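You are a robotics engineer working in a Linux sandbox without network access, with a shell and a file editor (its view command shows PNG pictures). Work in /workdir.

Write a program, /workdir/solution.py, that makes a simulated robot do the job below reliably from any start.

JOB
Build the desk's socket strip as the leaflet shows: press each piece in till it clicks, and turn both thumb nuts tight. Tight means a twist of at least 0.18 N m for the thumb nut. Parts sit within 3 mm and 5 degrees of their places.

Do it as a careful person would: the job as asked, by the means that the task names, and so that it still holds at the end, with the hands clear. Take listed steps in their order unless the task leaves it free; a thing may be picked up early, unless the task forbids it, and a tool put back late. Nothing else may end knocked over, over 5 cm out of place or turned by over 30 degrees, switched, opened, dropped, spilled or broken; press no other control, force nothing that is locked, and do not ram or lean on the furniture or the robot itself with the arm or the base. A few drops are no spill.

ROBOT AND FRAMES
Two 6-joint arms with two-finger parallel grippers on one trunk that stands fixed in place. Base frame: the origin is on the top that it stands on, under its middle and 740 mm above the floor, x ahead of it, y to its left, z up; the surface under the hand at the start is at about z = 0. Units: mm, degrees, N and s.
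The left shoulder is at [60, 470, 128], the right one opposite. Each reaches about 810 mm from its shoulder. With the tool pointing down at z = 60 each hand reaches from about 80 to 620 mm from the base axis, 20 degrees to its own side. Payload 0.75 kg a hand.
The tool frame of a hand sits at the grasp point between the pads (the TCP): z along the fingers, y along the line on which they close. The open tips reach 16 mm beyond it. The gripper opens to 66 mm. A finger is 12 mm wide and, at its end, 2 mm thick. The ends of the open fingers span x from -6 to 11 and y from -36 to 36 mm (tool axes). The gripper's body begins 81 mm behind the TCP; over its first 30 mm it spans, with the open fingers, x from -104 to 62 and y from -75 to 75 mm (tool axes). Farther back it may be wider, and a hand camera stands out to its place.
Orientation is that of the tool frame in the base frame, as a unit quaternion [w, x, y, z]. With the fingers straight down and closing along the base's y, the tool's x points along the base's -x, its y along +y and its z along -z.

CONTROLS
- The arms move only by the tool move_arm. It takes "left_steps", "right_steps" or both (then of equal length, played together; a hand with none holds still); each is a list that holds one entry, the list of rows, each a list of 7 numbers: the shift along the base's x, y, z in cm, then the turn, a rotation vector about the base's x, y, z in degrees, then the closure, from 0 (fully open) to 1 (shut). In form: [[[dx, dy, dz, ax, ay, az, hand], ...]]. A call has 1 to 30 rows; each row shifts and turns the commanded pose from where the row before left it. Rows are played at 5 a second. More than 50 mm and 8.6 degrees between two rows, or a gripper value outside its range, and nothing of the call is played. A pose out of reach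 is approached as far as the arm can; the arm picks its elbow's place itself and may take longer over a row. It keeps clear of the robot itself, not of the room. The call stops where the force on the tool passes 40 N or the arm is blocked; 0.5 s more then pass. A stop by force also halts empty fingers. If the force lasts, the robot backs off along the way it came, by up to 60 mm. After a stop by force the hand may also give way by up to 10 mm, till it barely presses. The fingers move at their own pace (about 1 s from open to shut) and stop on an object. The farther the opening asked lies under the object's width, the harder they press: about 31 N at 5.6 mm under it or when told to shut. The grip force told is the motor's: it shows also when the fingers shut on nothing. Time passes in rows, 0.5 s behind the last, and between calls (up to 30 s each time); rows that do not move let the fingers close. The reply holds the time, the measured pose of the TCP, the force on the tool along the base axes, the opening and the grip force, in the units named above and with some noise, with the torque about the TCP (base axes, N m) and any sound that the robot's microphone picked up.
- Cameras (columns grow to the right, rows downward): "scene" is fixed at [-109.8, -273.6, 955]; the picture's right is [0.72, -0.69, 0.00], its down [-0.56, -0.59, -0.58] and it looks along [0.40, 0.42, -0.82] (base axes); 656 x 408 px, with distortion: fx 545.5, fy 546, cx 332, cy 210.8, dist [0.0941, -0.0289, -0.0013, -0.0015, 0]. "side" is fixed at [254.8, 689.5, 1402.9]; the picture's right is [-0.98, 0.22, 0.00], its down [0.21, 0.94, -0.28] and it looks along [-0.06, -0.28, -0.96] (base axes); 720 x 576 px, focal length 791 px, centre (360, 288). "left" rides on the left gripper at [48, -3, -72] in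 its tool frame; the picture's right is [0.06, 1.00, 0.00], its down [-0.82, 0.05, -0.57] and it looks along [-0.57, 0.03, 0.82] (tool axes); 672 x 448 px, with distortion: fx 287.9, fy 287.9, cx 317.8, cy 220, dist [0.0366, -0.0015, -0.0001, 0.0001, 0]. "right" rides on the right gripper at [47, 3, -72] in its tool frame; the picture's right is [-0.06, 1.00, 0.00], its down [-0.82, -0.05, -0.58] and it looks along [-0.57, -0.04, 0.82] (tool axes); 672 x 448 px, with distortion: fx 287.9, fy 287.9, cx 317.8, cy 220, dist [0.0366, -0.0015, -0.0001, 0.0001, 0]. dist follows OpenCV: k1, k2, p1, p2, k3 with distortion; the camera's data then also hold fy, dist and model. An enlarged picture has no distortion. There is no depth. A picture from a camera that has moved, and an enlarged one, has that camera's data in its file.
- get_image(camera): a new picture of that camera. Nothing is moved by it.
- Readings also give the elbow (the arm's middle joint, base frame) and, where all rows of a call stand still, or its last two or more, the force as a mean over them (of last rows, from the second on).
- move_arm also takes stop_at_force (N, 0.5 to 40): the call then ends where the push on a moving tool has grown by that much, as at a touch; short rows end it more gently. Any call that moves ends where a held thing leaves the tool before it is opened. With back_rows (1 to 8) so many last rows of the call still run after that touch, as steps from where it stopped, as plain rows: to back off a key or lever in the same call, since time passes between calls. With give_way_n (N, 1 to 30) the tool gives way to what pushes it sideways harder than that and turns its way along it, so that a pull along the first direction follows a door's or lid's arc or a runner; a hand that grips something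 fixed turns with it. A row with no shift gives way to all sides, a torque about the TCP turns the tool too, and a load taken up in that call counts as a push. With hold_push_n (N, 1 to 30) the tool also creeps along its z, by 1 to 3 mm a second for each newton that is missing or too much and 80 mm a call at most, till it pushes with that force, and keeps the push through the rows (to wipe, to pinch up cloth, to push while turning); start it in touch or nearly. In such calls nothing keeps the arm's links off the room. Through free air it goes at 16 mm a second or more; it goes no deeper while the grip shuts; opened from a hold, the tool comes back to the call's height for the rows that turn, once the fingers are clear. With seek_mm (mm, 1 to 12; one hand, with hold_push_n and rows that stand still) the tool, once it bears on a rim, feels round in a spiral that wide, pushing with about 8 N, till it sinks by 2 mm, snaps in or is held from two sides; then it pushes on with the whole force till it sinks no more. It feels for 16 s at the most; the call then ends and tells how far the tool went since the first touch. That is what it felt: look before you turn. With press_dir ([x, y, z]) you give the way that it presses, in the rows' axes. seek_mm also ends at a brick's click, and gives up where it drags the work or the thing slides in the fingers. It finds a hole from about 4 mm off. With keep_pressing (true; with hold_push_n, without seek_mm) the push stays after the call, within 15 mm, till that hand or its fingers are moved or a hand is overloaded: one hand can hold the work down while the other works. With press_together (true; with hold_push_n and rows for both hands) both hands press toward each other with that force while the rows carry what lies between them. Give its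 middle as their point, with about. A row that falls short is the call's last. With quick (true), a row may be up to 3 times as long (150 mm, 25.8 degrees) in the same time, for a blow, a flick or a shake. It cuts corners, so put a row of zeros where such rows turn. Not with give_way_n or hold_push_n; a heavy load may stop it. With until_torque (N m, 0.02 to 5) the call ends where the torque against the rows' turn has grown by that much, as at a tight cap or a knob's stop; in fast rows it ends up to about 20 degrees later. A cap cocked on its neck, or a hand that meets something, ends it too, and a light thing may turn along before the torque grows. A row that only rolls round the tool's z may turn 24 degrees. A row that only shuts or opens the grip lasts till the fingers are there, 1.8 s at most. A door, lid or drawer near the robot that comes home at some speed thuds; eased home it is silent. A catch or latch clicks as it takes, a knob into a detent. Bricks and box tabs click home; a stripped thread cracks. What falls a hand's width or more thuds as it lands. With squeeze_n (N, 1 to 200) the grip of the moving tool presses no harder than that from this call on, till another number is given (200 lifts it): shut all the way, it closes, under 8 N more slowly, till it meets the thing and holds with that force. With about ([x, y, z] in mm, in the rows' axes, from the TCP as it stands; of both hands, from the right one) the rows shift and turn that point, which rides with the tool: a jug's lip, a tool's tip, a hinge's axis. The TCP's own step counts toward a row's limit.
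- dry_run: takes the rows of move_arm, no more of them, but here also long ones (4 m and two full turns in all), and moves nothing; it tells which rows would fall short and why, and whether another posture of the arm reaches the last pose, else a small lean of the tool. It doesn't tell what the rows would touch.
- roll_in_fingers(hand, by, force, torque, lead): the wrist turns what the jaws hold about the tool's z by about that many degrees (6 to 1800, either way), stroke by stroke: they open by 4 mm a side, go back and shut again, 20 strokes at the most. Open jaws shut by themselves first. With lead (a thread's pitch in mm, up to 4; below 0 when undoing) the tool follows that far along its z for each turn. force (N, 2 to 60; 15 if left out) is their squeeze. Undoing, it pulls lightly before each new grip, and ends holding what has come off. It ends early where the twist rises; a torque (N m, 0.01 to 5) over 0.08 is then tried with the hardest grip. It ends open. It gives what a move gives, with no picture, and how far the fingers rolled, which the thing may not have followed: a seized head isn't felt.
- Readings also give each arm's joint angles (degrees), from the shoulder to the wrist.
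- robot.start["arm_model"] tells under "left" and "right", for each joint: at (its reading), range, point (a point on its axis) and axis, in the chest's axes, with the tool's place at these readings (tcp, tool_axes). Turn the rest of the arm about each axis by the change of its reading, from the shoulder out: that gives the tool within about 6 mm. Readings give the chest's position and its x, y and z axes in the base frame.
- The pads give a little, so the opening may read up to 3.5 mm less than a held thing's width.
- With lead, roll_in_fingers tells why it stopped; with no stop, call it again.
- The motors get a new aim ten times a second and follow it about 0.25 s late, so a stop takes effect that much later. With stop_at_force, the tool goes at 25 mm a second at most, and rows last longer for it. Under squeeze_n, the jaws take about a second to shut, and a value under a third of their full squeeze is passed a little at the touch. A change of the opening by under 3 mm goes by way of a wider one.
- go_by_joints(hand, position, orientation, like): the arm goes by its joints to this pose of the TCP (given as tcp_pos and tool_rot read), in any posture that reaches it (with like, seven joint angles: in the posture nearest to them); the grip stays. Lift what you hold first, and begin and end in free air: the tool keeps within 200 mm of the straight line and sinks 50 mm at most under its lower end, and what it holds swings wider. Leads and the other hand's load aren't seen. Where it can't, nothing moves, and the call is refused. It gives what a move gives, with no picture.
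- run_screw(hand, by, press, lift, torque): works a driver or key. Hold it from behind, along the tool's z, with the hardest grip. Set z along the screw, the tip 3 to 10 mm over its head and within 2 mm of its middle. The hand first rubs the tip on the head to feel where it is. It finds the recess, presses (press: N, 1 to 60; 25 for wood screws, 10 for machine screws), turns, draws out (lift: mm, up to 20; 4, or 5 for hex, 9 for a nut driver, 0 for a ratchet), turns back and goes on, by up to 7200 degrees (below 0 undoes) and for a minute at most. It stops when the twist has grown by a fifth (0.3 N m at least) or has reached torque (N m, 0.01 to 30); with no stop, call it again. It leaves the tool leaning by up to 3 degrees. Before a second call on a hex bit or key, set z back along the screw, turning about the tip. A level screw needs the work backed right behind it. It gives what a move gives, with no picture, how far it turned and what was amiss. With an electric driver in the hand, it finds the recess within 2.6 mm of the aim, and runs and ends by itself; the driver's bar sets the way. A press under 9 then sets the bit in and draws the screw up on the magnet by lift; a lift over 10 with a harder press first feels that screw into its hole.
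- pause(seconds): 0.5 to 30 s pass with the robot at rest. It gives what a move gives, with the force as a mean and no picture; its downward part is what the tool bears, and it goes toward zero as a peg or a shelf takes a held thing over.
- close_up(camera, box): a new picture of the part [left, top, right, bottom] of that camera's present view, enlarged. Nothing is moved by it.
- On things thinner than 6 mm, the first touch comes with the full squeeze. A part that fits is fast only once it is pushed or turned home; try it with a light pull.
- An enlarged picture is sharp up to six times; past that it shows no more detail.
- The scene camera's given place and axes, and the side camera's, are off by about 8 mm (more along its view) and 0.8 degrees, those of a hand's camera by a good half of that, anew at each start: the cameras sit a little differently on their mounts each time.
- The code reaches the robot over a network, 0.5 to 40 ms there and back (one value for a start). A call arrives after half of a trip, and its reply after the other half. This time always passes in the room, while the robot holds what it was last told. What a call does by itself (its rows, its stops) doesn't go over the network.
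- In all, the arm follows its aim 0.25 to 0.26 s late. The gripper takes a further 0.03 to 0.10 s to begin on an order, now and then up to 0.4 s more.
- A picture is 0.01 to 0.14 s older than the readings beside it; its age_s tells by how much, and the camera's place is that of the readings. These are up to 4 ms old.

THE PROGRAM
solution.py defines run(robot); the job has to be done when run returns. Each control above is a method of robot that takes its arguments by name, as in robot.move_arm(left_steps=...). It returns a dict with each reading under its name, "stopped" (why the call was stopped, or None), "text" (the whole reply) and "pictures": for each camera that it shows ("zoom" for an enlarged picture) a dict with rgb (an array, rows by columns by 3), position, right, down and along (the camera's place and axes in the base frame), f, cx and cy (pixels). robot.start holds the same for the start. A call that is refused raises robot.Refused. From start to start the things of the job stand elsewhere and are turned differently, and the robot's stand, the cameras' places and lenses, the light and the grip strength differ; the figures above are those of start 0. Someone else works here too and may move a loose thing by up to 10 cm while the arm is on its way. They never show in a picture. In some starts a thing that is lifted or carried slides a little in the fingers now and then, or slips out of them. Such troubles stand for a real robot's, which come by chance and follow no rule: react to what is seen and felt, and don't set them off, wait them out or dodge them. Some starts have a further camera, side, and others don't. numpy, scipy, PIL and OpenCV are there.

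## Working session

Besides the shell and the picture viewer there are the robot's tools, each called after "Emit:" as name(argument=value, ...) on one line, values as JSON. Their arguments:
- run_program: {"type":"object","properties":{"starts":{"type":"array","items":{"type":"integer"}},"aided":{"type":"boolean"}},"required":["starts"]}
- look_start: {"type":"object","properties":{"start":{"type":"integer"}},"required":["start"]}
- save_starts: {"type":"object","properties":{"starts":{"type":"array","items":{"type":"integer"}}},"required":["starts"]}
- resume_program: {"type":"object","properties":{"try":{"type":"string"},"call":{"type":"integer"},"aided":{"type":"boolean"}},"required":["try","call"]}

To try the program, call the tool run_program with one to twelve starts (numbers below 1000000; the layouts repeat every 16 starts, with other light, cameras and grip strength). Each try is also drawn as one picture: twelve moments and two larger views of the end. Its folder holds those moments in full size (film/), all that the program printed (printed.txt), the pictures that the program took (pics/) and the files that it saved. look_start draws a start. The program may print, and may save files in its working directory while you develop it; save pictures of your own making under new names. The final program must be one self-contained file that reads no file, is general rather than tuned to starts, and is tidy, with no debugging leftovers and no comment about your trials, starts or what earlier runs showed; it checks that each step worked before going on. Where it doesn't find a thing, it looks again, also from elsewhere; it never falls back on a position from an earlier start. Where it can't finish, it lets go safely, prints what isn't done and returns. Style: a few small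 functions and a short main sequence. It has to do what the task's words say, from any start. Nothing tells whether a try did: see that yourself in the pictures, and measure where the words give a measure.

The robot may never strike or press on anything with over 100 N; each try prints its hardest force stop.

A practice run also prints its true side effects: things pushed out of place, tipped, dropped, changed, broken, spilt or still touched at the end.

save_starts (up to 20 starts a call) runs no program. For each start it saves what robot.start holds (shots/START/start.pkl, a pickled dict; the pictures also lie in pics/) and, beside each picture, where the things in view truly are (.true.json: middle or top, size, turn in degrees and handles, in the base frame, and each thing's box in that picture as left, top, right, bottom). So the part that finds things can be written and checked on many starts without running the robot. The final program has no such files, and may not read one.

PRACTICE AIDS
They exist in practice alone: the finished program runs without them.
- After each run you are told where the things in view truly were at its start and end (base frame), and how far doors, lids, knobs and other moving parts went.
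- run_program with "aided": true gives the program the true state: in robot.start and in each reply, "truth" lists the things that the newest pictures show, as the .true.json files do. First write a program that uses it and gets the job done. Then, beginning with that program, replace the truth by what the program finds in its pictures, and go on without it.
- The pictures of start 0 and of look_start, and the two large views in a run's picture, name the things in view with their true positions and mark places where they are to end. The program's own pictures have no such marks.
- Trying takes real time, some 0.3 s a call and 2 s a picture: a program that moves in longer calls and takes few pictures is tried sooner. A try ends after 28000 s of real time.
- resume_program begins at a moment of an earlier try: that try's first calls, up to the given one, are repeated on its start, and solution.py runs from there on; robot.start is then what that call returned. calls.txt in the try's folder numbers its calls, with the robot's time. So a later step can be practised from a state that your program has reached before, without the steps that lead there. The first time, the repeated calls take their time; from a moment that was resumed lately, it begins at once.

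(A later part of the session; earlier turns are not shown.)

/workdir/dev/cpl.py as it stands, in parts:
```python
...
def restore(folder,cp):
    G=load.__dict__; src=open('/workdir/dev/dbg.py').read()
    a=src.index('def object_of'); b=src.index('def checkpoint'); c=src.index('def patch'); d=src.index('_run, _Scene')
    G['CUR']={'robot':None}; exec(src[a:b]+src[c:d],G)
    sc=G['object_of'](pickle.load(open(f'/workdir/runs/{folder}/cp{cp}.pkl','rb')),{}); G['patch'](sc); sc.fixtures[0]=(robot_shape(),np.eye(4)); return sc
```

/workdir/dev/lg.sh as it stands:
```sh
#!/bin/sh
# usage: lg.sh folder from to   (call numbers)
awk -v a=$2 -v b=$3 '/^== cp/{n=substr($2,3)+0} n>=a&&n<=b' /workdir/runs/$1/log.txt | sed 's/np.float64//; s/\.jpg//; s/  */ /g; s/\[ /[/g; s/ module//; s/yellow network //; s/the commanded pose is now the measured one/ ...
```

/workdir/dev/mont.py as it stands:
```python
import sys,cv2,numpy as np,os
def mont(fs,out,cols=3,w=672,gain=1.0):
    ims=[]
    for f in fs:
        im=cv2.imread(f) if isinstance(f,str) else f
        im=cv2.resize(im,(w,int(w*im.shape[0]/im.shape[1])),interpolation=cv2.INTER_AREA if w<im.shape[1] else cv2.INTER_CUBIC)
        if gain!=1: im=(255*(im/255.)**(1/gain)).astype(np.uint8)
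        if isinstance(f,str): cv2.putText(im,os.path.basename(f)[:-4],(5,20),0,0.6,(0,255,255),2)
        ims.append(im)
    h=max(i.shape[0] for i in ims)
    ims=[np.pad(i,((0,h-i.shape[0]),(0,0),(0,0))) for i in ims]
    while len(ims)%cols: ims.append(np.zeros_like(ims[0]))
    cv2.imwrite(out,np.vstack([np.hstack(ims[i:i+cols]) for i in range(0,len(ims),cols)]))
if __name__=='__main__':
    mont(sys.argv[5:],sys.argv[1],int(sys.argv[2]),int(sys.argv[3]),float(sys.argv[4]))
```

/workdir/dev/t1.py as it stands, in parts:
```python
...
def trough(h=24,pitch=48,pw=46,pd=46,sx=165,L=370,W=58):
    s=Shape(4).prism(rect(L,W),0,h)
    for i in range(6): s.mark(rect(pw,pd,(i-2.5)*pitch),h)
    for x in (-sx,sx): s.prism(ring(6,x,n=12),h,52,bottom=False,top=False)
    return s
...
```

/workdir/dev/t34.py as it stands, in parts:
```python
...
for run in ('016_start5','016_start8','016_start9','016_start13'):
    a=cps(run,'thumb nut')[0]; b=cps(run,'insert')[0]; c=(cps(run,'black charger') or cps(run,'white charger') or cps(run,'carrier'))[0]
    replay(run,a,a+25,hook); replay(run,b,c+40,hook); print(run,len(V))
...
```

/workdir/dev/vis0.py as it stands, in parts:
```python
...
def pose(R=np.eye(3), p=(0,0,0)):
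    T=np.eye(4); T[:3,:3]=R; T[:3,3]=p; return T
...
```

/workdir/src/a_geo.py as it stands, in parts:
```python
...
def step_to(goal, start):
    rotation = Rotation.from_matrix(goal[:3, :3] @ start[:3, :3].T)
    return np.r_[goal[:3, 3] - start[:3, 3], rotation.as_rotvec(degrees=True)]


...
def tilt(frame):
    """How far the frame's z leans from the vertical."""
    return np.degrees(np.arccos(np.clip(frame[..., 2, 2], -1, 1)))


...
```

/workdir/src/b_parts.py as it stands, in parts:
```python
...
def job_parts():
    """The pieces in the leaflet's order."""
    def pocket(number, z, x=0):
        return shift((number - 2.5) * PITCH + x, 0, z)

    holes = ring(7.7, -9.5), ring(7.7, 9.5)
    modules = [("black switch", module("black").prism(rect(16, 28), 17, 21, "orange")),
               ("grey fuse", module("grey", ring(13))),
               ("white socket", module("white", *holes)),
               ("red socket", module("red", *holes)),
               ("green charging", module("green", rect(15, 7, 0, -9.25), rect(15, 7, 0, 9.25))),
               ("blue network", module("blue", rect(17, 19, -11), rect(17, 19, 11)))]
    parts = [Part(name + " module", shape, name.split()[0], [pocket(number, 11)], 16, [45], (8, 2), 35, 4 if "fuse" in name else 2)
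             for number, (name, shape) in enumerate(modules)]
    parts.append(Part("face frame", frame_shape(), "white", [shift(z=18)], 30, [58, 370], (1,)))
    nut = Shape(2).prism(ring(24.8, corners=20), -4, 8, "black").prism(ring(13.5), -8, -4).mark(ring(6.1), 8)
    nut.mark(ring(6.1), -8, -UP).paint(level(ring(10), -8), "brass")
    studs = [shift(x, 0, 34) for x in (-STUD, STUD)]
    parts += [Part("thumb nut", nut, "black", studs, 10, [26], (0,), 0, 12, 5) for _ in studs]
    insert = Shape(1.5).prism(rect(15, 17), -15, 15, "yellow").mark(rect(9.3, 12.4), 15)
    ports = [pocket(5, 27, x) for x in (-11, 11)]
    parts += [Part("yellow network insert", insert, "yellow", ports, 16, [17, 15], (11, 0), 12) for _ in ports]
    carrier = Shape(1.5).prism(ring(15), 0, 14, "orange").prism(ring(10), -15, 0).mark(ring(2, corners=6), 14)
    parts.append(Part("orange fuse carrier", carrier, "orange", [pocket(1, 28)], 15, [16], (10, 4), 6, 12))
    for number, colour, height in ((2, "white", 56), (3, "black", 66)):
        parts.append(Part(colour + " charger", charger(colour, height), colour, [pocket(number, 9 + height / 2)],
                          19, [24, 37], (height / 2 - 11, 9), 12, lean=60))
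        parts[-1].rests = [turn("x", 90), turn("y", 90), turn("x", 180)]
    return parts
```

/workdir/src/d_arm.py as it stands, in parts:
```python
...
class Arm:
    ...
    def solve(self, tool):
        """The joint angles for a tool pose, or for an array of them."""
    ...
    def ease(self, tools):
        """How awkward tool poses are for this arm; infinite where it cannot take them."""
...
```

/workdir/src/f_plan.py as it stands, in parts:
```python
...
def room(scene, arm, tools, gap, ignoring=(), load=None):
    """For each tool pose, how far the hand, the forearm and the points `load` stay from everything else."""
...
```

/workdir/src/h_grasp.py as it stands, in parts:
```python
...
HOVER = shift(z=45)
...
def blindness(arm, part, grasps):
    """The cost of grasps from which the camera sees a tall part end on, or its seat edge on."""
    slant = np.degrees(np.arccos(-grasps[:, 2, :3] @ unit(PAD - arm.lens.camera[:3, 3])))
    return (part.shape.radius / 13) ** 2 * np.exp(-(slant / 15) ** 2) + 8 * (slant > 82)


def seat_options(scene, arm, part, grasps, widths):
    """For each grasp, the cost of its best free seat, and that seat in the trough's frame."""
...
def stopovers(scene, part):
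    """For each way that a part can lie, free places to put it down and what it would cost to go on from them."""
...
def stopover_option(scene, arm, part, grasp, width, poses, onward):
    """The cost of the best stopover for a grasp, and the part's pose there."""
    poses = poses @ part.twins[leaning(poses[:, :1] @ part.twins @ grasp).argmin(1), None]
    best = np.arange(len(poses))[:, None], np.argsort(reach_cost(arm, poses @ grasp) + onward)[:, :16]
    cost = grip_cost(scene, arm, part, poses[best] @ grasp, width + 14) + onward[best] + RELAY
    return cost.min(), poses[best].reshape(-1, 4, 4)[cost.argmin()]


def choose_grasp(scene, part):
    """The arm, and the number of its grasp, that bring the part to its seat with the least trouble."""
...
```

View /workdir/runs/026_start63/film.png

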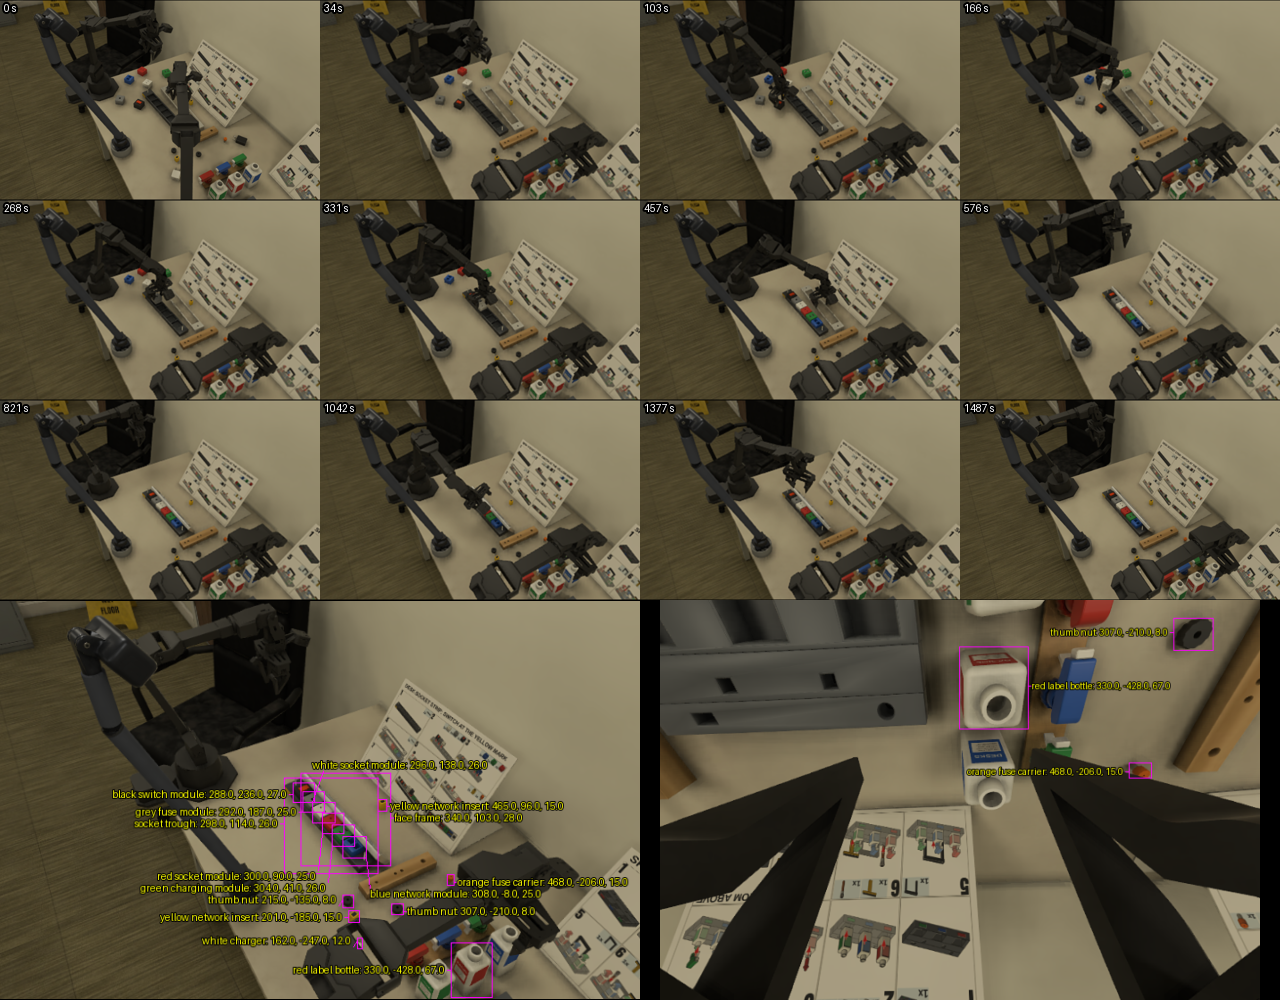

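```bash
cd /workdir; R=runs/026_start63; python3 dev/mont.py v/a.png 3 640 1.0 $R/f249_102.jpg $R/f297_104.jpg $R/f299_106.jpg $R/f335_107.jpg $R/f372_108.jpg $R/f587_110.jpg; awk '/^== cp/{p=index($0,"black charger")} p' runs/026_start58/log.txt | sed 's/np.float64//; s/\.jpg//; s/  */ /g; s/\[ /[/g; s/black charger/BC/' | grep -v "^ f[0-9]" | cut -c1-150 | head -120
```

```text
== cp835 cpu=253 BC
 fetch #835 t=1456.5 BC [575. -254.9 9.4] yaw 111 tilt 90
 -> [('right', 'width', (37.0), 'gap', 36.0, 'lean', 9)]
== cp842 cpu=257 BC
 set_down #843 t=1472.6 right
 #847 {'hold_push_n': 2} t: 1487.2 | mean force: [-0.07, 0.4, 3.52] | finger_gap: 36.0
== cp850 cpu=261 BC
 fetch #850 t=1492.4 BC [120. -110.3 9.5] yaw 60 tilt 90
 -> [('right', 'width', (37.0), 'gap', 36.1, 'lean', 40)]
== cp858 cpu=262 BC
 set_down #859 t=1503.4 right
 #864 {'hold_push_n': 2} t: 1519.3 | mean force: [0.21, 1.03, 2.92] | finger_gap: 36.1
== cp867 cpu=266 BC
 fetch #867 t=1524.5 BC [120. -170.3 9.5] yaw 180 tilt 90
 -> [('right', 'width', (37.0), 'gap', 1.1, 'lean', 41)]
== cp875 cpu=267 BC
 recover #876 t=1533.0 right
 #877 t: 1534.2 | mean force: [0.16, -0.92, -2.58] | finger_gap: 0.0 | stopped in row 1: the held thing left the tool
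== cp879 cpu=268 BC
 search #879 t=1536.9 BC [122.8 -174.6 20. ] yaw 180 tilt 91 MISSING
 find BC [124.9 -172.7 9.4] yaw 180 tilt 90
 study True BC [122.6 -174.2 9.4] yaw -180 tilt 90 17.4
== cp892 cpu=349 BC
 fetch #892 t=1600.6 BC [122.6 -174.2 9.4] yaw -180 tilt 90
 -> [('right', 'width', (37.0), 'gap', 35.9, 'lean', 41)]
== cp900 cpu=350 BC
 set_down #901 t=1631.9 right
 #905 {'hold_push_n': 2} t: 1640.8 | mean force: [-0.04, 0.95, 3.03] | finger_gap: 35.9
== cp908 cpu=352 BC
 fetch #908 t=1646.2 BC [120. -170.4 9.5] yaw 180 tilt 90
 -> [('right', 'width', (37.0), 'gap', 36.1, 'lean', 41)]
== cp918 cpu=353 BC
 set_down #919 t=1655.5 right
 #923 {'hold_push_n': 2} t: 1664.8 | mean force: [0.13, 1.18, 2.9] | finger_gap: 36.1
== cp926 cpu=356 BC
 fetch #926 t=1670.8 BC [120. -170.4 9.5] yaw 180 tilt 90
 -> [('right', 'width', (37.0), 'gap', 0.0, 'lean', 41)]
== cp934 cpu=357 BC
 recover #935 t=1678.5 right
 #936 t: 1679.6 | mean force: [-0.32, -0.28, -2.36] | finger_gap: 0.0 | stopped in row 1: the held thing left the tool
== cp938 cpu=357 BC
 search #938 t=1682.6 BC [120.6 -175.9 20. ] yaw 179 tilt 91 MISSING
 find BC [120.5 -176.2 9.4] yaw 180 tilt 90
 study True BC [118.9 -177.3 9.4] yaw -180 tilt 90 17.6
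== cp951 cpu=448 BC
 fetch #951 t=1746.2 BC [118.9 -177.3 9.4] yaw -180 tilt 90
 -> [('right', 'width', (37.0), 'gap', 36.2, 'lean', 41)]
== cp959 cpu=449 BC
 set_down #960 t=1786.5 right
 #964 {'hold_push_n': 2} t: 1797.5 | mean force: [0.22, 0.65, 2.61] | finger_gap: 36.2
== cp967 cpu=454 BC
 fetch #967 t=1802.6 BC [120. -170.8 9.5] yaw 180 tilt 90
 -> [('right', 'width', (37.0), 'gap', 36.3, 'lean', 41)]
== cp976 cpu=454 BC
 set_down #977 t=1811.5 right
 #981 {'hold_push_n': 2} t: 1822.7 | mean force: [-0.19, 0.22, 3.06] | finger_gap: 36.3
== cp984 cpu=459 BC
 fetch #984 t=1828.7 BC [120. -170.8 9.5] yaw 180 tilt 90
 #992 t: 1838.0 | finger_gap: 0.0 | stopped in row 5: the held thing left the tool
!! #992 Trouble('the right arm was stopped: stopped in row 5 (right hand): the held thing left the tool; the commanded pose is now the measured one')
 recover #992 t=1838.0 right
== cp995 cpu=461 BC
 search #995 t=1841.6 BC [121.5 -177.2 20. ] yaw 180 tilt 90 MISSING
 find BC [121.6 -174.3 9.4] yaw 178 tilt 90
 study True BC [120.1 -175.7 9.4] yaw 179 tilt 90 17.8
== cp1008 cpu=561 BC
 fetch #1008 t=1905.1 BC [120.1 -175.7 9.4] yaw 179 tilt 90
 -> [('right', 'width', (37.0), 'gap', 36.2, 'lean', 41)]
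== cp1018 cpu=562 BC
 set_down #1019 t=1946.4 right
 #1023 {'hold_push_n': 2} t: 1956.8 | mean force: [0.24, 1.04, 3.22] | finger_gap: 36.2
== cp1026 cpu=566 BC
 fetch #1026 t=1962.0 BC [120. -170.9 9.5] yaw 180 tilt 90
 -> [('right', 'width', (37.0), 'gap', 36.0, 'lean', 41)]
== cp1034 cpu=567 BC
 set_down #1035 t=1970.5 right
 #1039 {'hold_push_n': 2} t: 1981.6 | mean force: [0.03, 1.33, 3.01] | finger_gap: 36.0
== cp1042 cpu=572 BC
 fetch #1042 t=1986.8 BC [120. -170.9 9.5] yaw 180 tilt 90
 -> [('right', 'width', (37.0), 'gap', 36.2, 'lean', 41)]
== cp1051 cpu=573 BC
 set_down #1052 t=1995.8 right
 #1057 {'hold_push_n': 2} t: 2012.2 | mean force: [1.47, 0.71, 2.42] | finger_gap: 36.2
== cp1060 cpu=577 BC
 fetch #1060 t=2017.4 BC [120. -110.9 9.5] yaw 60 tilt 90
 -> [('right', 'width', (37.0), 'gap', 36.2, 'lean', 40)]
== cp1068 cpu=578 BC
 set_down #1069 t=2025.7 right
 #1074 {'hold_push_n': 2} t: 2042.2 | mean force: [0.38, 1.1, 2.99] | finger_gap: 36.2
== cp1077 cpu=582 BC
 fetch #1077 t=2047.4 BC [120. -170.9 9.5] yaw 180 tilt 90
 -> [('right', 'width', (37.0), 'gap', 36.1, 'lean', 41)]
== cp1084 cpu=584 BC
 set_down #1085 t=2055.0 right
 #1089 {'hold_push_n': 2} t: 2064.9 | mean force: [-0.06, 1.17, 2.93] | finger_gap: 36.1
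== cp1092 cpu=587 BC
 fetch #1092 t=2070.9 BC [120. -170.9 9.5] yaw 180 tilt 90
 -> [('right', 'width', (37.0), 'gap', 35.9, 'lean', 41)]
== cp1102 cpu=588 BC
 set_down #1103 t=2080.7 right
 #1107 {'hold_push_n': 2} t: 2091.0 | mean force: [0.35, 1.01, 2.84] | finger_gap: 35.9
== cp1110 cpu=592 BC
 fetch #1110 t=2096.2 BC [120. -170.9 9.5] yaw 180 tilt 90
 -> [('right', 'width', (37.0), 'gap', 35.9, 'lean', 41)]
== cp1118 cpu=594 BC
 set_down #1119 t=2104.4 right
 #1123 {'hold_push_n': 2} t: 2114.8 | mean force: [0.2, 1.05, 3.0] | finger_gap: 35.9
END 1127 2124.6
```

View /workdir/v/a.png

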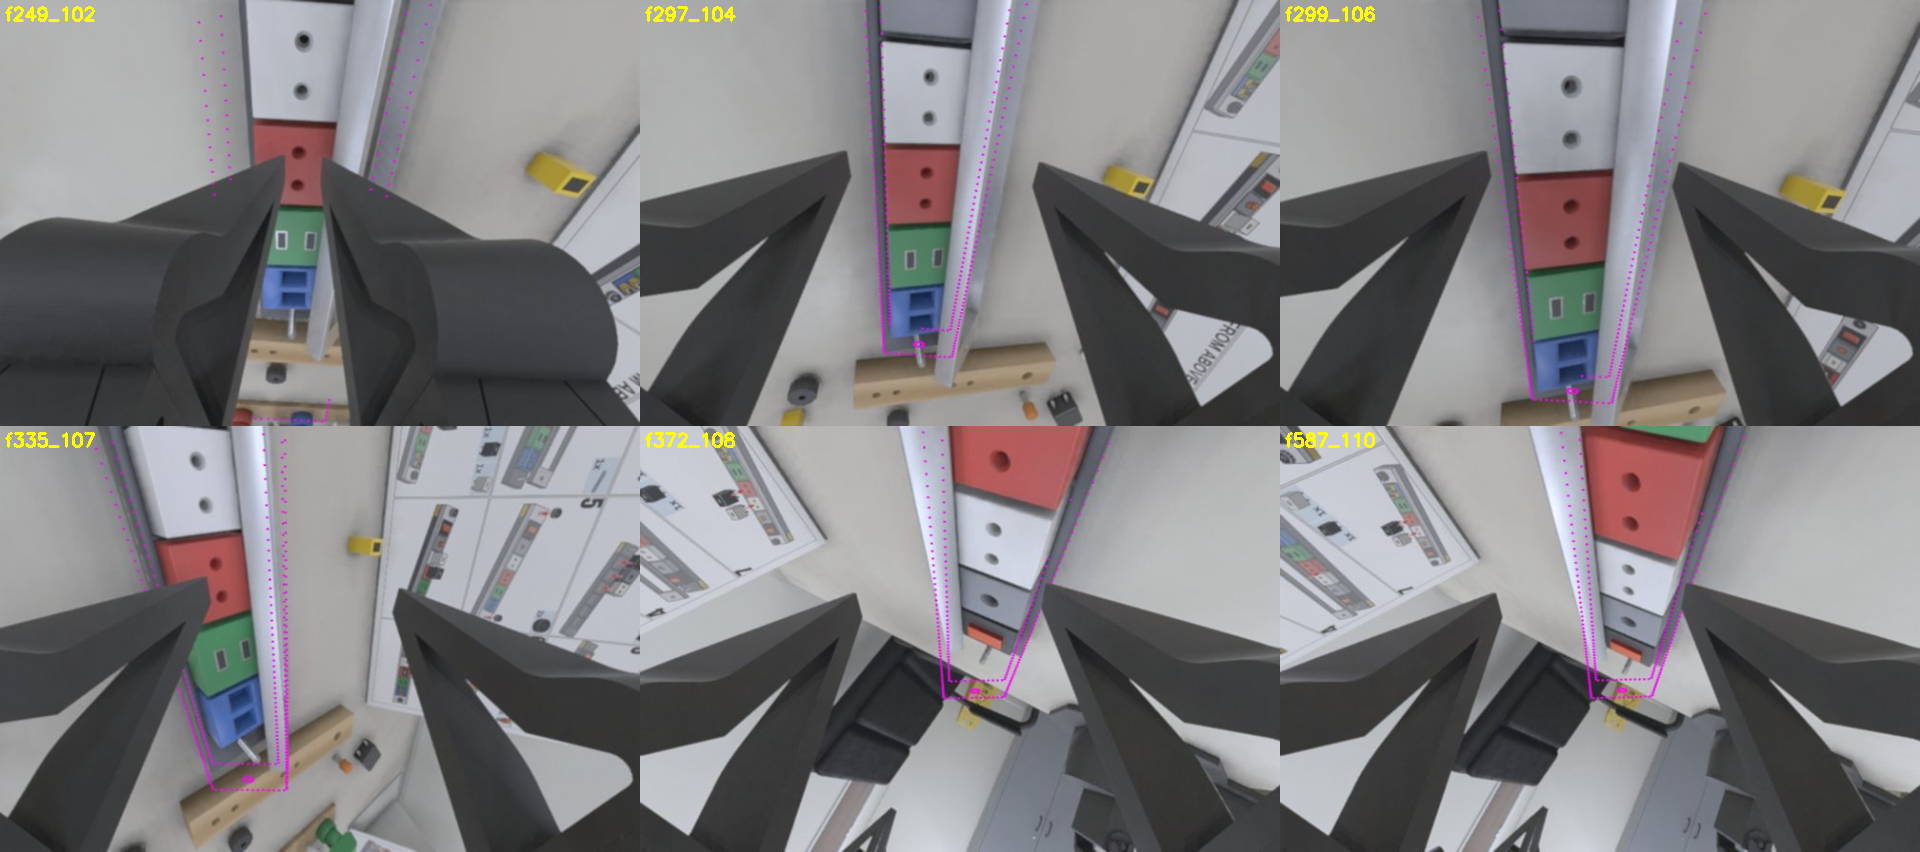

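```bash
cd /workdir/dev; cat cpl.py; cat > t63.py <<'E'
from cpl import *
sc=restore('026_start58',1092); p=sc.parts[-1]; arm,i=choose_grasp(sc,p); g=p.grasps[i]
def detail(sc,arm,p,g,w):
    seats=np.concatenate([s@p.twins for s in p.seats]); tools=sc.trough.pose@seats@g
    print(' lean',180-tilt(g),'ease',arm.ease(tools),arm.ease(HOVER@tools),'room',room(sc,arm,tools,w+6,[p]),'blind',blindness(arm,p,g[None]),'joints',arm.solve(tools).round())
    print(' cost',seat_options(sc,arm,p,g[None],np.array([w]))[0])
print(arm.side,i,p.ranks[i]); detail(sc,arm,p,g,p.widths[i])
for cp in (1102,1118,1084,900):
    sc=restore('026_start58',cp); p=sc.parts[-1]; arm=sc.arms[1]; print(cp,step_to(arm.grasp,g)); detail(sc,arm,p,arm.grasp,arm.width)
print(stopover_option(sc,arm,p,arm.grasp,arm.width,*stopovers(sc,p)))
E
python3 t63.py; grep -A4 "cp1102\|cp1118\|cp1084" ../runs/026_start58/log.txt | grep "^  *f" | cut -c1-140; grep "limit at" ../runs/026*/log.txt | cut -c1-220
```

```text
# loads a checkpoint into the current source
from load import *
import load
def restore(folder,cp):
    G=load.__dict__; src=open('/workdir/dev/dbg.py').read()
    a=src.index('def object_of'); b=src.index('def checkpoint'); c=src.index('def patch'); d=src.index('_run, _Scene')
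    G['CUR']={'robot':None}; exec(src[a:b]+src[c:d],G)
    sc=G['object_of'](pickle.load(open(f'/workdir/runs/{folder}/cp{cp}.pkl','rb')),{}); G['patch'](sc); sc.fixtures[0]=(robot_shape(),np.eye(4)); return sc
right 121 0.0
 lean 50.0 ease [4.25  inf] [4.19  inf] room [2.33 2.49] blind [0.] joints [[  94.   45.   69.  -57.   57.   96.]
 [  69.   83.    0.   42.  131. -120.]]
 cost [10.46]
1102 [0. 0. 0. 0. 0. 0.]
 lean 50.0 ease [4.25  inf] [4.19  inf] room [2.29 2.49] blind [0.] joints [[  94.   45.   69.  -57.   57.   96.]
 [  69.   83.    0.   42.  131. -120.]]
 cost [10.49]
1118 [0. 0. 0. 0. 0. 0.]
 lean 50.0 ease [4.25  inf] [4.19  inf] room [2.29 2.49] blind [0.] joints [[  94.   45.   69.  -57.   57.   96.]
 [  69.   83.    0.   42.  131. -120.]]
 cost [10.5]
1084 [0. 0. 0. 0. 0. 0.]
 lean 50.0 ease [4.25  inf] [4.19  inf] room [2.33 2.49] blind [0.] joints [[  94.   45.   69.  -57.   57.   96.]
 [  69.   83.    0.   42.  131. -120.]]
 cost [10.46]
900 [0. 0. 0. 0. 0. 0.]
 lean 50.0 ease [4.24  inf] [4.19  inf] room [2.49 2.49] blind [0.] joints [[  94.   46.   69.  -57.   57.   96.]
 [  69.   83.    0.   42.  131. -121.]]
 cost [10.3]
(np.float64(36.826617201957276), array([[   0.5 ,   -0.  ,    0.87,  120.  ],
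       [   0.87,    0.  ,   -0.5 , -110.4 ],
       [   0.  ,    1.  ,    0.  ,    9.5 ],
       [   0.  ,    0.  ,    0.  ,    1.  ]]))
     f1085_421.jpg black charger s0.81 c1.00 sh0.97 m5.7 [-0.6 -2.4 -1.5 -7.3  0.2 -0.1]
     f1087_422.jpg black charger s0.78 c1.00 sh0.99 m5.2 [ 0.1  0.2 -0.2  0.   0.2  0. ]
     f1087_423.jpg black charger s0.78 c1.00 sh0.99 m5.3 [ 0.1  0.2 -0.2  0.   0.2  0. ]
     f1103_432.jpg black charger s0.83 c1.00 sh0.99 m6.0 [-0.4 -0.6 -1.5 -6.2 -0.   0.3]
     f1105_433.jpg black charger s0.79 c1.00 sh0.99 m5.8 [ 0.   0.3 -0.1  0.   0.  -0.1]
     f1105_434.jpg black charger s0.80 c1.00 sh0.99 m5.9 [ 0.   0.3 -0.1  0.   0.  -0.1]
     f1119_443.jpg black charger s0.82 c1.00 sh0.98 m5.9 [-0.4 -1.9 -1.4 -7.1  0.2  0.3]
     f1121_444.jpg black charger s0.79 c1.00 sh0.97 m5.7 [ 0.2 -0.5 -0.5 -0.1  0.1 -0.1]
     f1121_445.jpg black charger s0.79 c1.00 sh0.97 m5.7 [ 0.2 -0.5 -0.5 -0.1  0.1 -0.1]
../runs/026_start58/log.txt:  #642 {'hold_push_n': 24} t: 1032.8 | mean force: [-0.64, 5.04, 16.27] | finger_gap: 12.0 | stopped in row 4: the force on the tool passed its limit at 43 N
../runs/026_start58/log.txt:  #703 {'hold_push_n': 24} t: 1158.0 | mean force: [-2.06, 5.18, 15.62] | finger_gap: 12.0 | stopped in row 4: the force on the tool passed its limit at 48 N
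```

```bash
cd /workdir; R=runs/026_start58; dev/lg.sh 026_start58 867 875 150;  dev/lg.sh 026_start58 926 934 150; dev/lg.sh 026_start58 984 984 150; dev/lg.sh 026_start58 1092 1102 150; sed -n '868,877p' $R/calls.txt
```

```text
== cp867 cpu=266 black charger
 fetch #867 t=1524.5 black charger [120. -170.3 9.5] yaw 180 tilt 90
 f869_302 black charger s0.80 c1.00 sh1.00 m5.5 [1.4 -3.4 -1.9 -0.7 0. -0.6]
 f869_303 black charger s0.44 c0.97 sh0.87 m1.0 [6.3 0.9 -3.5 -0.1 0.2 -0.6]
 f869_304 black charger s0.65 c1.00 sh1.00 m3.8 [1.6 -3.5 -2.2 -0.2 0. -0.4]
 f869_305 black charger s0.36 c0.97 sh1.00 m0.4 [6.3 1. -3.4 -0. 0.4 -0.6]
 f871_306 black charger s0.74 c1.00 sh1.00 m5.2 [0.4 -0.1 0.2 0.3 0. -0. ]
 f871_307 black charger s0.39 c0.91 sh0.77 m0.8 [5.4 2.6 0.3 -0.2 0.1 0.9]
 f871_308 black charger s0.65 c1.00 sh1.00 m4.1 [0.5 -0. 0.3 0.3 0. -0.3]
 f871_309 black charger s0.32 c0.90 sh0.93 m-0.3 [-5. -3.3 2. -0.1 -0.3 -0.6]
 -> [('right', 'width', (37.0), 'gap', 1.1, 'lean', 41)]
== cp875 cpu=267 black charger
 f876_310 black charger s0.19 c0.84 sh0.63 m-2.0 [-0.6 4. -12. 2.9 0.1 -0.9]
 f876_311 black charger s0.63 c0.97 sh0.65 m1.7 [1.6 6.4 -27.6 34.8 1.7 -1.9]
 recover #876 t=1533.0 right
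 #877 t: 1534.2 | mean force: [0.16, -0.92, -2.58] | finger_gap: 0.0 | stopped in row 1: the held thing left the tool
== cp926 cpu=356 black charger
 fetch #926 t=1670.8 black charger [120. -170.4 9.5] yaw 180 tilt 90
 f928_333 black charger s0.79 c1.00 sh1.00 m5.5 [-0.2 -3.6 -1.6 -0.6 0. -0.8]
 f928_334 black charger s0.36 c0.96 sh0.91 m0.4 [4.7 0.4 -2.5 -0.1 0.1 -1.6]
 f928_335 black charger s0.62 c1.00 sh1.00 m3.6 [0. -3.6 -1.8 -0.3 -0. -0.6]
 f928_336 black charger s0.36 c0.93 sh0.85 m0.5 [-5.7 3.2 1.2 0.1 0.1 -1.9]
 f930_337 black charger s0.80 c1.00 sh1.00 m5.9 [0.2 -0. 0.8 0. 0.1 -0. ]
 f930_338 black charger s0.29 c0.97 sh0.91 m-0.1 [0.9 1.8 -0.1 0. -0.2 -0.4]
 f930_339 black charger s0.58 c1.00 sh1.00 m3.5 [0.3 -0.6 0.1 0.2 0.1 -0.5]
 f930_340 black charger s0.32 c0.91 sh0.93 m-0.1 [-4.7 -6.1 -0.4 0.1 0.1 1. ]
 -> [('right', 'width', (37.0), 'gap', 0.0, 'lean', 41)]
== cp934 cpu=357 black charger
 f935_341 black charger s0.20 c0.80 sh0.61 m-2.3 [-1. 3.2 -13.1 3. -1. 0.8]
 f935_342 black charger s0.53 c1.00 sh0.61 m1.7 [1.1 6.6 -25.9 21.3 0.4 0.3]
 recover #935 t=1678.5 right
 #936 t: 1679.6 | mean force: [-0.32, -0.28, -2.36] | finger_gap: 0.0 | stopped in row 1: the held thing left the tool
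== cp984 cpu=459 black charger
 fetch #984 t=1828.7 black charger [120. -170.8 9.5] yaw 180 tilt 90
 f986_364 black charger s0.78 c1.00 sh1.00 m5.4 [1.3 -2.4 -1.6 -0.6 0.1 -0.2]
 f986_365 black charger s0.41 c0.95 sh0.88 m0.8 [6.7 2.3 1.5 -0.4 0.1 -0.9]
 f986_366 black charger s0.64 c1.00 sh1.00 m3.8 [1.4 -2.5 -1.8 -0.3 0. -0.1]
 f986_367 black charger s0.31 c0.95 sh1.00 m0.1 [6.7 2.7 0.9 -0.5 -0.1 -1. ]
 f988_368 black charger s0.77 c1.00 sh1.00 m5.5 [0.1 -1. 1. 0.1 0.1 -0. ]
 f988_369 black charger s0.26 c0.91 sh0.89 m-0.7 [-5. -4.9 0.6 0. 0.1 2.1]
 f988_370 black charger s0.57 c1.00 sh1.00 m3.4 [0.2 -0.6 0.1 0.2 0. -0.4]
 f988_371 black charger s0.36 c0.90 sh0.84 m0.4 [6.5 1.8 -0.8 0.1 0.1 -0.5]
 #992 t: 1838.0 | finger_gap: 0.0 | stopped in row 5: the held thing left the tool
!! #992 Trouble('the right arm was stopped: stopped in row 5 (right hand): the held thing left the tool; ')
 recover #992 t=1838.0 right
== cp1092 cpu=587 black charger
 fetch #1092 t=2070.9 black charger [120. -170.9 9.5] yaw 180 tilt 90
 f1094_424 black charger s0.78 c1.00 sh1.00 m5.4 [1.3 -3.8 -1.7 -0.6 0. 0.1]
 f1094_425 black charger s0.42 c0.97 sh0.91 m0.8 [5.8 0.4 -3.1 -0. 0.2 -0.4]
 f1094_426 black charger s0.62 c1.00 sh1.00 m3.5 [1.2 -3.9 -1.9 -0.3 -0.1 0.1]
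 f1094_427 black charger s0.34 c0.97 sh1.00 m0.3 [5.8 0.4 -2.9 0. 0.4 0.3]
 f1096_428 black charger s0.76 c1.00 sh1.00 m5.4 [0.4 -1. 0.8 -0.1 0. 0.1]
 f1096_429 black charger s0.37 c0.89 sh0.76 m0.4 [7. 2.5 -0.5 0.1 0.1 -0. ]
 f1096_430 black charger s0.61 c1.00 sh1.00 m3.7 [0.4 -0.9 0.8 -0.3 0.1 0.2]
 f1096_431 black charger s0.37 c0.92 sh0.85 m0.7 [5.3 2.6 -0.1 -0.1 -0.1 -0. ]
 -> [('right', 'width', (37.0), 'gap', 35.9, 'lean', 41)]
== cp1102 cpu=588 black charger
 f1103_432 black charger s0.83 c1.00 sh0.99 m6.0 [-0.4 -0.6 -1.5 -6.2 -0. 0.3]
 set_down #1103 t=2080.7 right
 f1105_433 black charger s0.79 c1.00 sh0.99 m5.8 [0. 0.3 -0.1 0. 0. -0.1]
 f1105_434 black charger s0.80 c1.00 sh0.99 m5.9 [0. 0.3 -0.1 0. 0. -0.1]
 #1107 {'hold_push_n': 2} t: 2091.0 | mean force: [0.35, 1.01, 2.84] | finger_gap: 35.9
868 1526.0 s move_arm
869 1526.0 s close_up
870 1528.2 s move_arm
871 1528.2 s close_up
872 1529.4 s move_arm
873 1530.2 s move_arm
874 1531.5 s move_arm
875 1533.0 s move_arm
876 1533.0 s close_up
877 1534.2 s move_arm
```

```bash
cd /workdir; awk '/^== cp/{p=index($0,"orange fuse")} p' runs/026_start59/log.txt | sed 's/np.float64//; s/\.jpg//; s/  */ /g; s/\[ /[/g; s/orange fuse carrier/OF/' | grep -v "find \(white\|black\)" | cut -c1-130 | head -75
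```

```text
== cp709 cpu=113 OF
 fetch #709 t=1087.3 OF [292.1 -121.8 15. ] yaw 8 tilt 0
 f712_230 OF s0.02 c0.00 sh1.00 m-6.6 [-8.7 -9.4 1. -0.1 0.2 0.5]
!! #712 Trouble('the OF is not where it was')
 recover #712 t=1099.2 left
== cp714 cpu=113 OF
 search #714 t=1101.8 OF [292.1 -121.8 15. ] yaw 8 tilt 0 MISSING
 find OF [222. -109.1 14.9] yaw 21 tilt 0
== cp721 cpu=114 OF
 fetch #721 t=1123.1 OF [222. -109.1 14.9] yaw 21 tilt 0
 f724_231 OF s0.42 c0.94 sh1.00 m0.6 [-0.4 2.8 -5.2 0.3 0. -0.3]
!! #724 Trouble('the OF is not where it was')
 recover #724 t=1134.4 left
== cp726 cpu=114 OF
 search #726 t=1137.0 OF [222. -109.1 14.9] yaw 21 tilt 0 MISSING
 find OF [223. -109.7 14.9] yaw 21 tilt 0
== cp733 cpu=115 OF
 fetch #733 t=1157.6 OF [223. -109.7 14.9] yaw 21 tilt 0
 f738_232 OF s0.44 c1.00 sh1.00 m0.7 [0.2 -1.6 -3.8 0.3 0.2 -10.4]
!! #738 Trouble('the OF is not where it was')
 recover #738 t=1178.0 left
== cp740 cpu=116 OF
 search #740 t=1180.6 OF [223. -109.7 14.9] yaw 21 tilt 0 MISSING
 find OF [223. -109.7 14.9] yaw 21 tilt 0 MISSING
 find OF [223. -109.7 14.9] yaw 21 tilt 0 MISSING
!! #773 Trouble('the OF was not found')
 recover #773 t=1256.0 left
== cp774 cpu=118 OF
 search #774 t=1257.4 OF [223. -109.7 14.9] yaw 21 tilt 0 MISSING
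 find OF [220.3 -115.9 7.6] yaw 168 tilt 90
 study True OF [220.9 -115.3 7.7] yaw 167 tilt 90 14.0
== cp787 cpu=131 OF
 fetch #787 t=1295.5 OF [220.9 -115.3 7.7] yaw 167 tilt 90
 -> []
== cp787 cpu=131 OF
 search #787 t=1295.5 OF [220.9 -115.3 7.7] yaw 167 tilt 90 MISSING
 find OF [219.2 -116.1 7.6] yaw 176 tilt 90
 study True OF [218.7 -114.8 7.6] yaw 168 tilt 90 15.9
== cp800 cpu=146 OF
 fetch #800 t=1345.8 OF [218.7 -114.8 7.6] yaw 168 tilt 90
 f802_233 OF s0.65 c1.00 sh1.00 m4.0 [0.6 -0.3 0.1 0.3 -0.1 -1.6]
 f802_234 OF s0.42 c0.03 sh1.00 m-2.3 [0.6 -0.8 1.6 0. -0. -7. ]
 f802_235 block s0.87 c0.75 sh0.16 m2.7 [1.3 6. 1.2 0.1 -0.3 -0.2]
 f804_236 OF s0.75 c0.97 sh1.00 m5.0 [0.2 0.1 0.4 0.2 -0.1 0.1]
 f804_237 OF s0.47 c0.05 sh1.00 m-1.8 [0.5 0.4 0.4 0.4 -0.1 -3.6]
 -> [('right', 'width', (16.0), 'gap', 14.2, 'lean', 1)]
== cp808 cpu=154 OF
 f809_238 OF s0.71 c0.75 sh0.88 m3.4 [0.3 1.1 -2.1 1.6 -0.4 0.1]
 f809_239 OF s0.72 c0.75 sh0.88 m3.4 [0.3 1.1 -2.2 1.6 -0.4 0.1]
 set_down #809 t=1370.1 right
 f811_240 OF s0.71 c0.56 sh0.88 m2.7 [-0.2 0.1 0.7 -0.1 0.5 -0.1]
 f811_241 OF s0.71 c0.56 sh0.88 m2.7 [-0.2 0.1 0.7 -0.1 0.5 -0.1]
 #813 {'hold_push_n': 2} t: 1387.8 | mean force: [-0.02, 0.22, 3.41] | finger_gap: 14.2
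== cp816 cpu=162 OF
 fetch #816 t=1393.0 OF [120. -100.6 7.6] yaw 90 tilt 90
 f818_242 OF s0.68 c1.00 sh1.00 m4.1 [0. -0.9 -0.9 -0. 0.4 0.1]
 f818_243 OF s0.55 c1.00 sh1.00 m2.2 [14. -0.6 -1. 0. 0.1 1.5]
 f820_244 OF s0.81 c1.00 sh1.00 m5.4 [-1.1 -0.4 0.3 -0. -0.4 -0.7]
 f820_245 OF s0.44 c0.35 sh1.00 m-1.0 [-1.5 0.2 0. -0. -0.2 -10.6]
 -> [('right', 'width', (16.0), 'gap', 14.2, 'lean', 40)]
== cp824 cpu=171 OF
 f825_246 OF s0.72 c0.87 sh0.85 m3.2 [-1.1 -0.4 -3.3 -0.1 -0.2 0.7]
 f825_247 OF s0.72 c0.87 sh0.85 m3.2 [-1.2 -0.5 -3.6 -0.1 -0.3 0.8]
 set_down #825 t=1410.2 right
 f828_248 OF s0.71 c0.77 sh0.88 m2.8 [-4. 1.9 -4.4 -5. -8.8 0.1]
 f828_249 OF s0.71 c0.77 sh0.88 m3.1 [-4.3 2.1 -4.6 -4.9 -8.7 0.1]
 #830 {'hold_push_n': 2} t: 1434.0 | mean force: [-1.03, -1.87, 3.85] | finger_gap: 14.1
== cp833 cpu=181 OF
 fetch #833 t=1439.2 OF [150. -10.5 15. ] yaw -120 tilt 0
 f838_250 OF s0.11 c0.00 sh1.00 m-5.1 [12.3 -3.1 -0.3 0. -0.1 1.1]
 f838_251 OF s0.14 c0.00 sh1.00 m-5.7 [13.4 -6.8 0. 0. -0.2 1.1]
!! #838 Trouble('the OF is not where it was')
 recover #838 t=1456.7 left
== cp840 cpu=183 OF
 search #840 t=1459.4 OF [150. -10.5 15. ] yaw -120 tilt 0 MISSING
```

```bash
cd /workdir; dev/lg.sh 026_start59 840 900 130 | sed 's/orange fuse carrier/OF/' | grep -v "^ f[0-9]" | head -30; echo; dev/lg.sh 026_start53 0 2000 140 | grep -B14 -A3 '^!!.*\(trough\|charger\|red socket\)' | head -90;  dev/lg.sh 026_start62 0 2000 140 | grep -B14 '^!!'
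```

```text
== cp840 cpu=183 OF
 search #840 t=1459.4 OF [150. -10.5 15. ] yaw -120 tilt 0 MISSING
 find OF [170.4 -27.5 2.6] yaw 78 tilt 91
 study True OF [170.7 -27.8 7.6] yaw 69 tilt 90 15.5
== cp853 cpu=198 OF
 fetch #853 t=1501.2 OF [170.7 -27.8 7.6] yaw 69 tilt 90
 -> [('right', 'width', (16.0), 'gap', 14.3, 'lean', 29)]
== cp864 cpu=207 OF
 set_down #865 t=1534.2 right
 #870 {'hold_push_n': 2} t: 1554.1 | mean force: [0.2, 0.27, 3.31] | finger_gap: 14.3
== cp873 cpu=214 OF
 fetch #873 t=1559.3 OF [150. -11.1 15. ] yaw -150 tilt 0
 -> [('left', 'width', (16.0), 'gap', 14.9, 'lean', 1)]
== cp884 cpu=217 OF
 line_up #885 t=1581.1 left
 -> (array([-0.3, -0.3, 11.6, 0.4, 0.1, -0.1]), 'lean', 2)
 press_in #906 t=1601.5 left
 #916 {'hold_push_n': 5} t: 1611.6 | mean force: [-0.46, -3.02, 4.82] | finger_gap: 14.4
 #918 {'hold_push_n': 15, 'seek_mm': 3} t: 1617.4 | mean force: [-1.79, -1.72, 10.37] | finger_gap: 14.4 | went: [0.0, 0.0, -5.9] 
 -> (array([-0.1, -0.5, -1.6, 0.5, -0.6, -0.2]), 'clicks', 7)

 -> (array([-0.3, 0. , 17.7, 0.3, 0.1, 0.3]), 'lean', 1)
 press_in #147 t=330.8 left
 #150 {'hold_push_n': 5} t: 335.9 | mean force: [-1.21, 2.06, 4.77] | finger_gap: 44.6
 #152 {'hold_push_n': 15, 'seek_mm': 3} t: 345.6 | mean force: [-1.04, 2.4, 9.09] | finger_gap: 44.6 | went: [0.0, 0.0, -5.6] | heard: snap 
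 -> (array([-0.2, 0.3, -1.2, -0.2, 0.4, -0.2]), 'clicks', 3)
== cp155 cpu=102 white socket
 height_in_seat #155 t=350.8 white socket [211.9 -5.1 24.1] yaw 93 tilt 0
 f156_49 trough s0.75 c0.90 sh0.62 m8.9 [-0. -0.6 -0.2 -0.1 0.1 -0. ]
 f156_50 white socket s0.86 c0.95 sh0.79 m5.9 [-0. 0.3 0.4 -0.5 -0.2 -0.3]
 -> ('sits', 'white socket', (0.4), array([0.3, 0. , 0.4, -0.1, 0.5, -0.3]))
== cp156 cpu=103 red socket
 fetch #156 t=350.8 red socket [307.6 300.9 16.9] yaw 174 tilt 0
 f158_51 red socket s0.07 c0.15 sh1.00 m-6.7 [11.1 10.5 1.4 0.2 0.1 0.7]
 f158_52 red socket s0.09 c0.16 sh0.99 m-6.5 [10.2 13.1 -0.1 0.1 -0.2 8.7]
!! #158 Trouble('the red socket is not where it was')
 recover #158 t=355.4 left
== cp160 cpu=103 red socket
 search #160 t=358.1 red socket [307.6 300.9 16.9] yaw 174 tilt 0 MISSING
--
== cp455 cpu=139 thumb nut
 fetch #455 t=794.7 thumb nut [120. -25.7 8. ] yaw -60 tilt 0
 f458_158 thumb nut s0.73 c1.00 sh1.00 m3.8 [-4.4 -5.9 0.5 -0.1 0.2 -2.4]
 f458_159 trough s0.71 c0.86 sh0.28 m6.1 [-0.8 0.9 1.5 0.5 0.1 0.2]
 f460_160 thumb nut s0.60 c1.00 sh1.00 m3.0 [-0.7 -0.2 0.1 -0. 0.1 -1.2]
 -> [('left', 'width', (26.0), 'gap', 24.4, 'lean', 0)]
== cp465 cpu=140 thumb nut
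 f466_161 thumb nut s0.74 c1.00 sh0.92 m4.0 [1.8 0.1 -2.1 -0. 0.8 0. ]
 f466_162 thumb nut s0.74 c1.00 sh0.92 m4.1 [1.8 0.1 -2.2 -0. 0.8 0. ]
 line_up #466 t=812.3 left
 f468_163 thumb nut s0.83 c1.00 sh0.92 m4.4 [1. 1.3 0.4 -0.2 -0.8 0. ]
 f468_164 trough s0.57 c0.65 sh0.37 m3.2 [1.6 -0.3 2. -0.4 0.6 -0.5]
 f470_165 thumb nut s0.81 c1.00 sh0.98 m4.8 [-0.1 -0.3 -0.3 -0.4 0.4 -0. ]
 f470_166 trough s0.41 c0.64 sh0.32 m-0.1 [2.2 0.3 0.3 0. -0.2 1. ]
!! #470 Trouble('the trough is not where it was')
 recover #470 t=821.2 left
== cp472 cpu=142 thumb nut
 search #472 t=824.3 trough [207.5 17.2 14.6] yaw 92 tilt 0 MISSING
--
 f802_272 trough s0.89 c1.00 sh0.01 m3.5 [2.4 0.6 -0.5 0. -0.3 -0.8]
 f804_273 white charger s0.73 c0.07 sh0.98 m1.1 [-0.3 -0.1 0.3 0.1 0.1 0.1]
 f804_274 white charger s0.78 c0.37 sh0.96 m2.5 [3.1 -0. 3.2 -0.7 14.1 0.2]
 f804_275 trough s0.77 c0.88 sh0.12 m6.9 [0.7 0.2 0.3 -0.2 -0.4 0.1]
 f808_276 white charger s0.72 c0.03 sh0.98 m0.8 [-0.3 0. 0. 0.1 -0.2 -0. ]
 f808_277 white charger s0.70 c0.36 sh0.94 m1.6 [1.6 0.3 2.8 0. 22.6 -0.7]
 f808_278 trough s0.73 c0.84 sh0.22 m7.9 [0.3 0. -0.3 -0.1 -0.3 -0.1]
 -> (array([-0.2, 0.6, 20.4, 0.1, 0.1, -0. ]), 'lean', 61)
 press_in #808 t=1362.1 left
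 #812 {'hold_push_n': 5} t: 1369.0 | mean force: [0.55, -0.21, 4.6] | finger_gap: 35.8
 #814 {'hold_push_n': 15, 'seek_mm': 3} t: 1388.8 | mean force: [-2.4, 1.05, 9.1] | finger_gap: 35.8 | went: [3.7, -0.9, -6.4]
 f816_279 white charger s0.75 c0.07 sh0.84 m0.5 [4. -0.1 4.2 -0.4 11.6 0.9]
 f816_280 white charger s0.79 c0.34 sh0.82 m2.3 [3.4 -0.1 4.3 -0.4 14.8 0.6]
 f816_281 trough s0.40 c0.74 sh0.37 m-0.3 [1.1 -0.5 1. -0.2 0.5 2.4]
!! #816 Trouble('the white charger did not go in')
 recover #816 t=1391.4 left
== cp818 cpu=186 white charger
 f819_282 white charger s0.74 c0.04 sh0.96 m1.1 [-0.5 0.3 -0.1 -0.2 0.8 -0.1]
 f773_255 orange fuse carrier s0.75 c0.96 sh0.90 m4.1 [0. -0.7 0.3 0.8 -0.6 0. ]
 f773_256 trough s0.85 c0.86 sh0.34 m12.0 [-0.4 -1.6 1.3 -0.2 -0.3 -0. ]
 f775_257 orange fuse carrier s0.79 c0.96 sh0.83 m4.3 [-0. -0.3 -0.5 -0.2 -0.1 0.1]
 f775_258 orange fuse carrier s0.79 c0.96 sh0.83 m4.3 [-0. -0.3 -0.5 -0.1 -0.1 0.1]
 f775_259 trough s0.83 c0.84 sh0.32 m11.5 [0.4 -0.7 0.4 -0.1 -0.1 0. ]
 f788_260 orange fuse carrier s0.74 c0.92 sh0.83 m3.6 [-1.8 -1.2 -1.6 -2.9 3.6 -0.1]
 f788_261 orange fuse carrier s0.73 c0.92 sh0.82 m3.5 [-1.7 -1.3 -1.6 -3.1 3.3 -0.2]
 f788_262 trough s0.82 c0.82 sh0.32 m11.5 [-0.2 -0.2 -0. -0. -0. -0. ]
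 -> (array([0.1, -0.2, 13.4, 0.1, 0. , 0.1]), 'lean', 4)
 press_in #795 t=1306.6 left
 #798 {'hold_push_n': 5} t: 1311.8 | mean force: [0.24, -1.23, 6.25] | finger_gap: 14.5
 #800 {'hold_push_n': 15, 'seek_mm': 3} t: 1331.4 | mean force: [-0.24, -1.06, 9.32] | finger_gap: 14.0 | went: [0.4, -0.9, -1.5]
 f802_263 orange fuse carrier s0.82 c0.88 sh0.82 m3.9 [3.3 1.7 4.6 5.9 -8. -0.2]
 f802_264 trough s0.71 c0.85 sh0.32 m9.0 [0.3 -0.4 0.2 0.2 -0. 0.1]
!! #802 Trouble('the orange fuse carrier did not go in')
```

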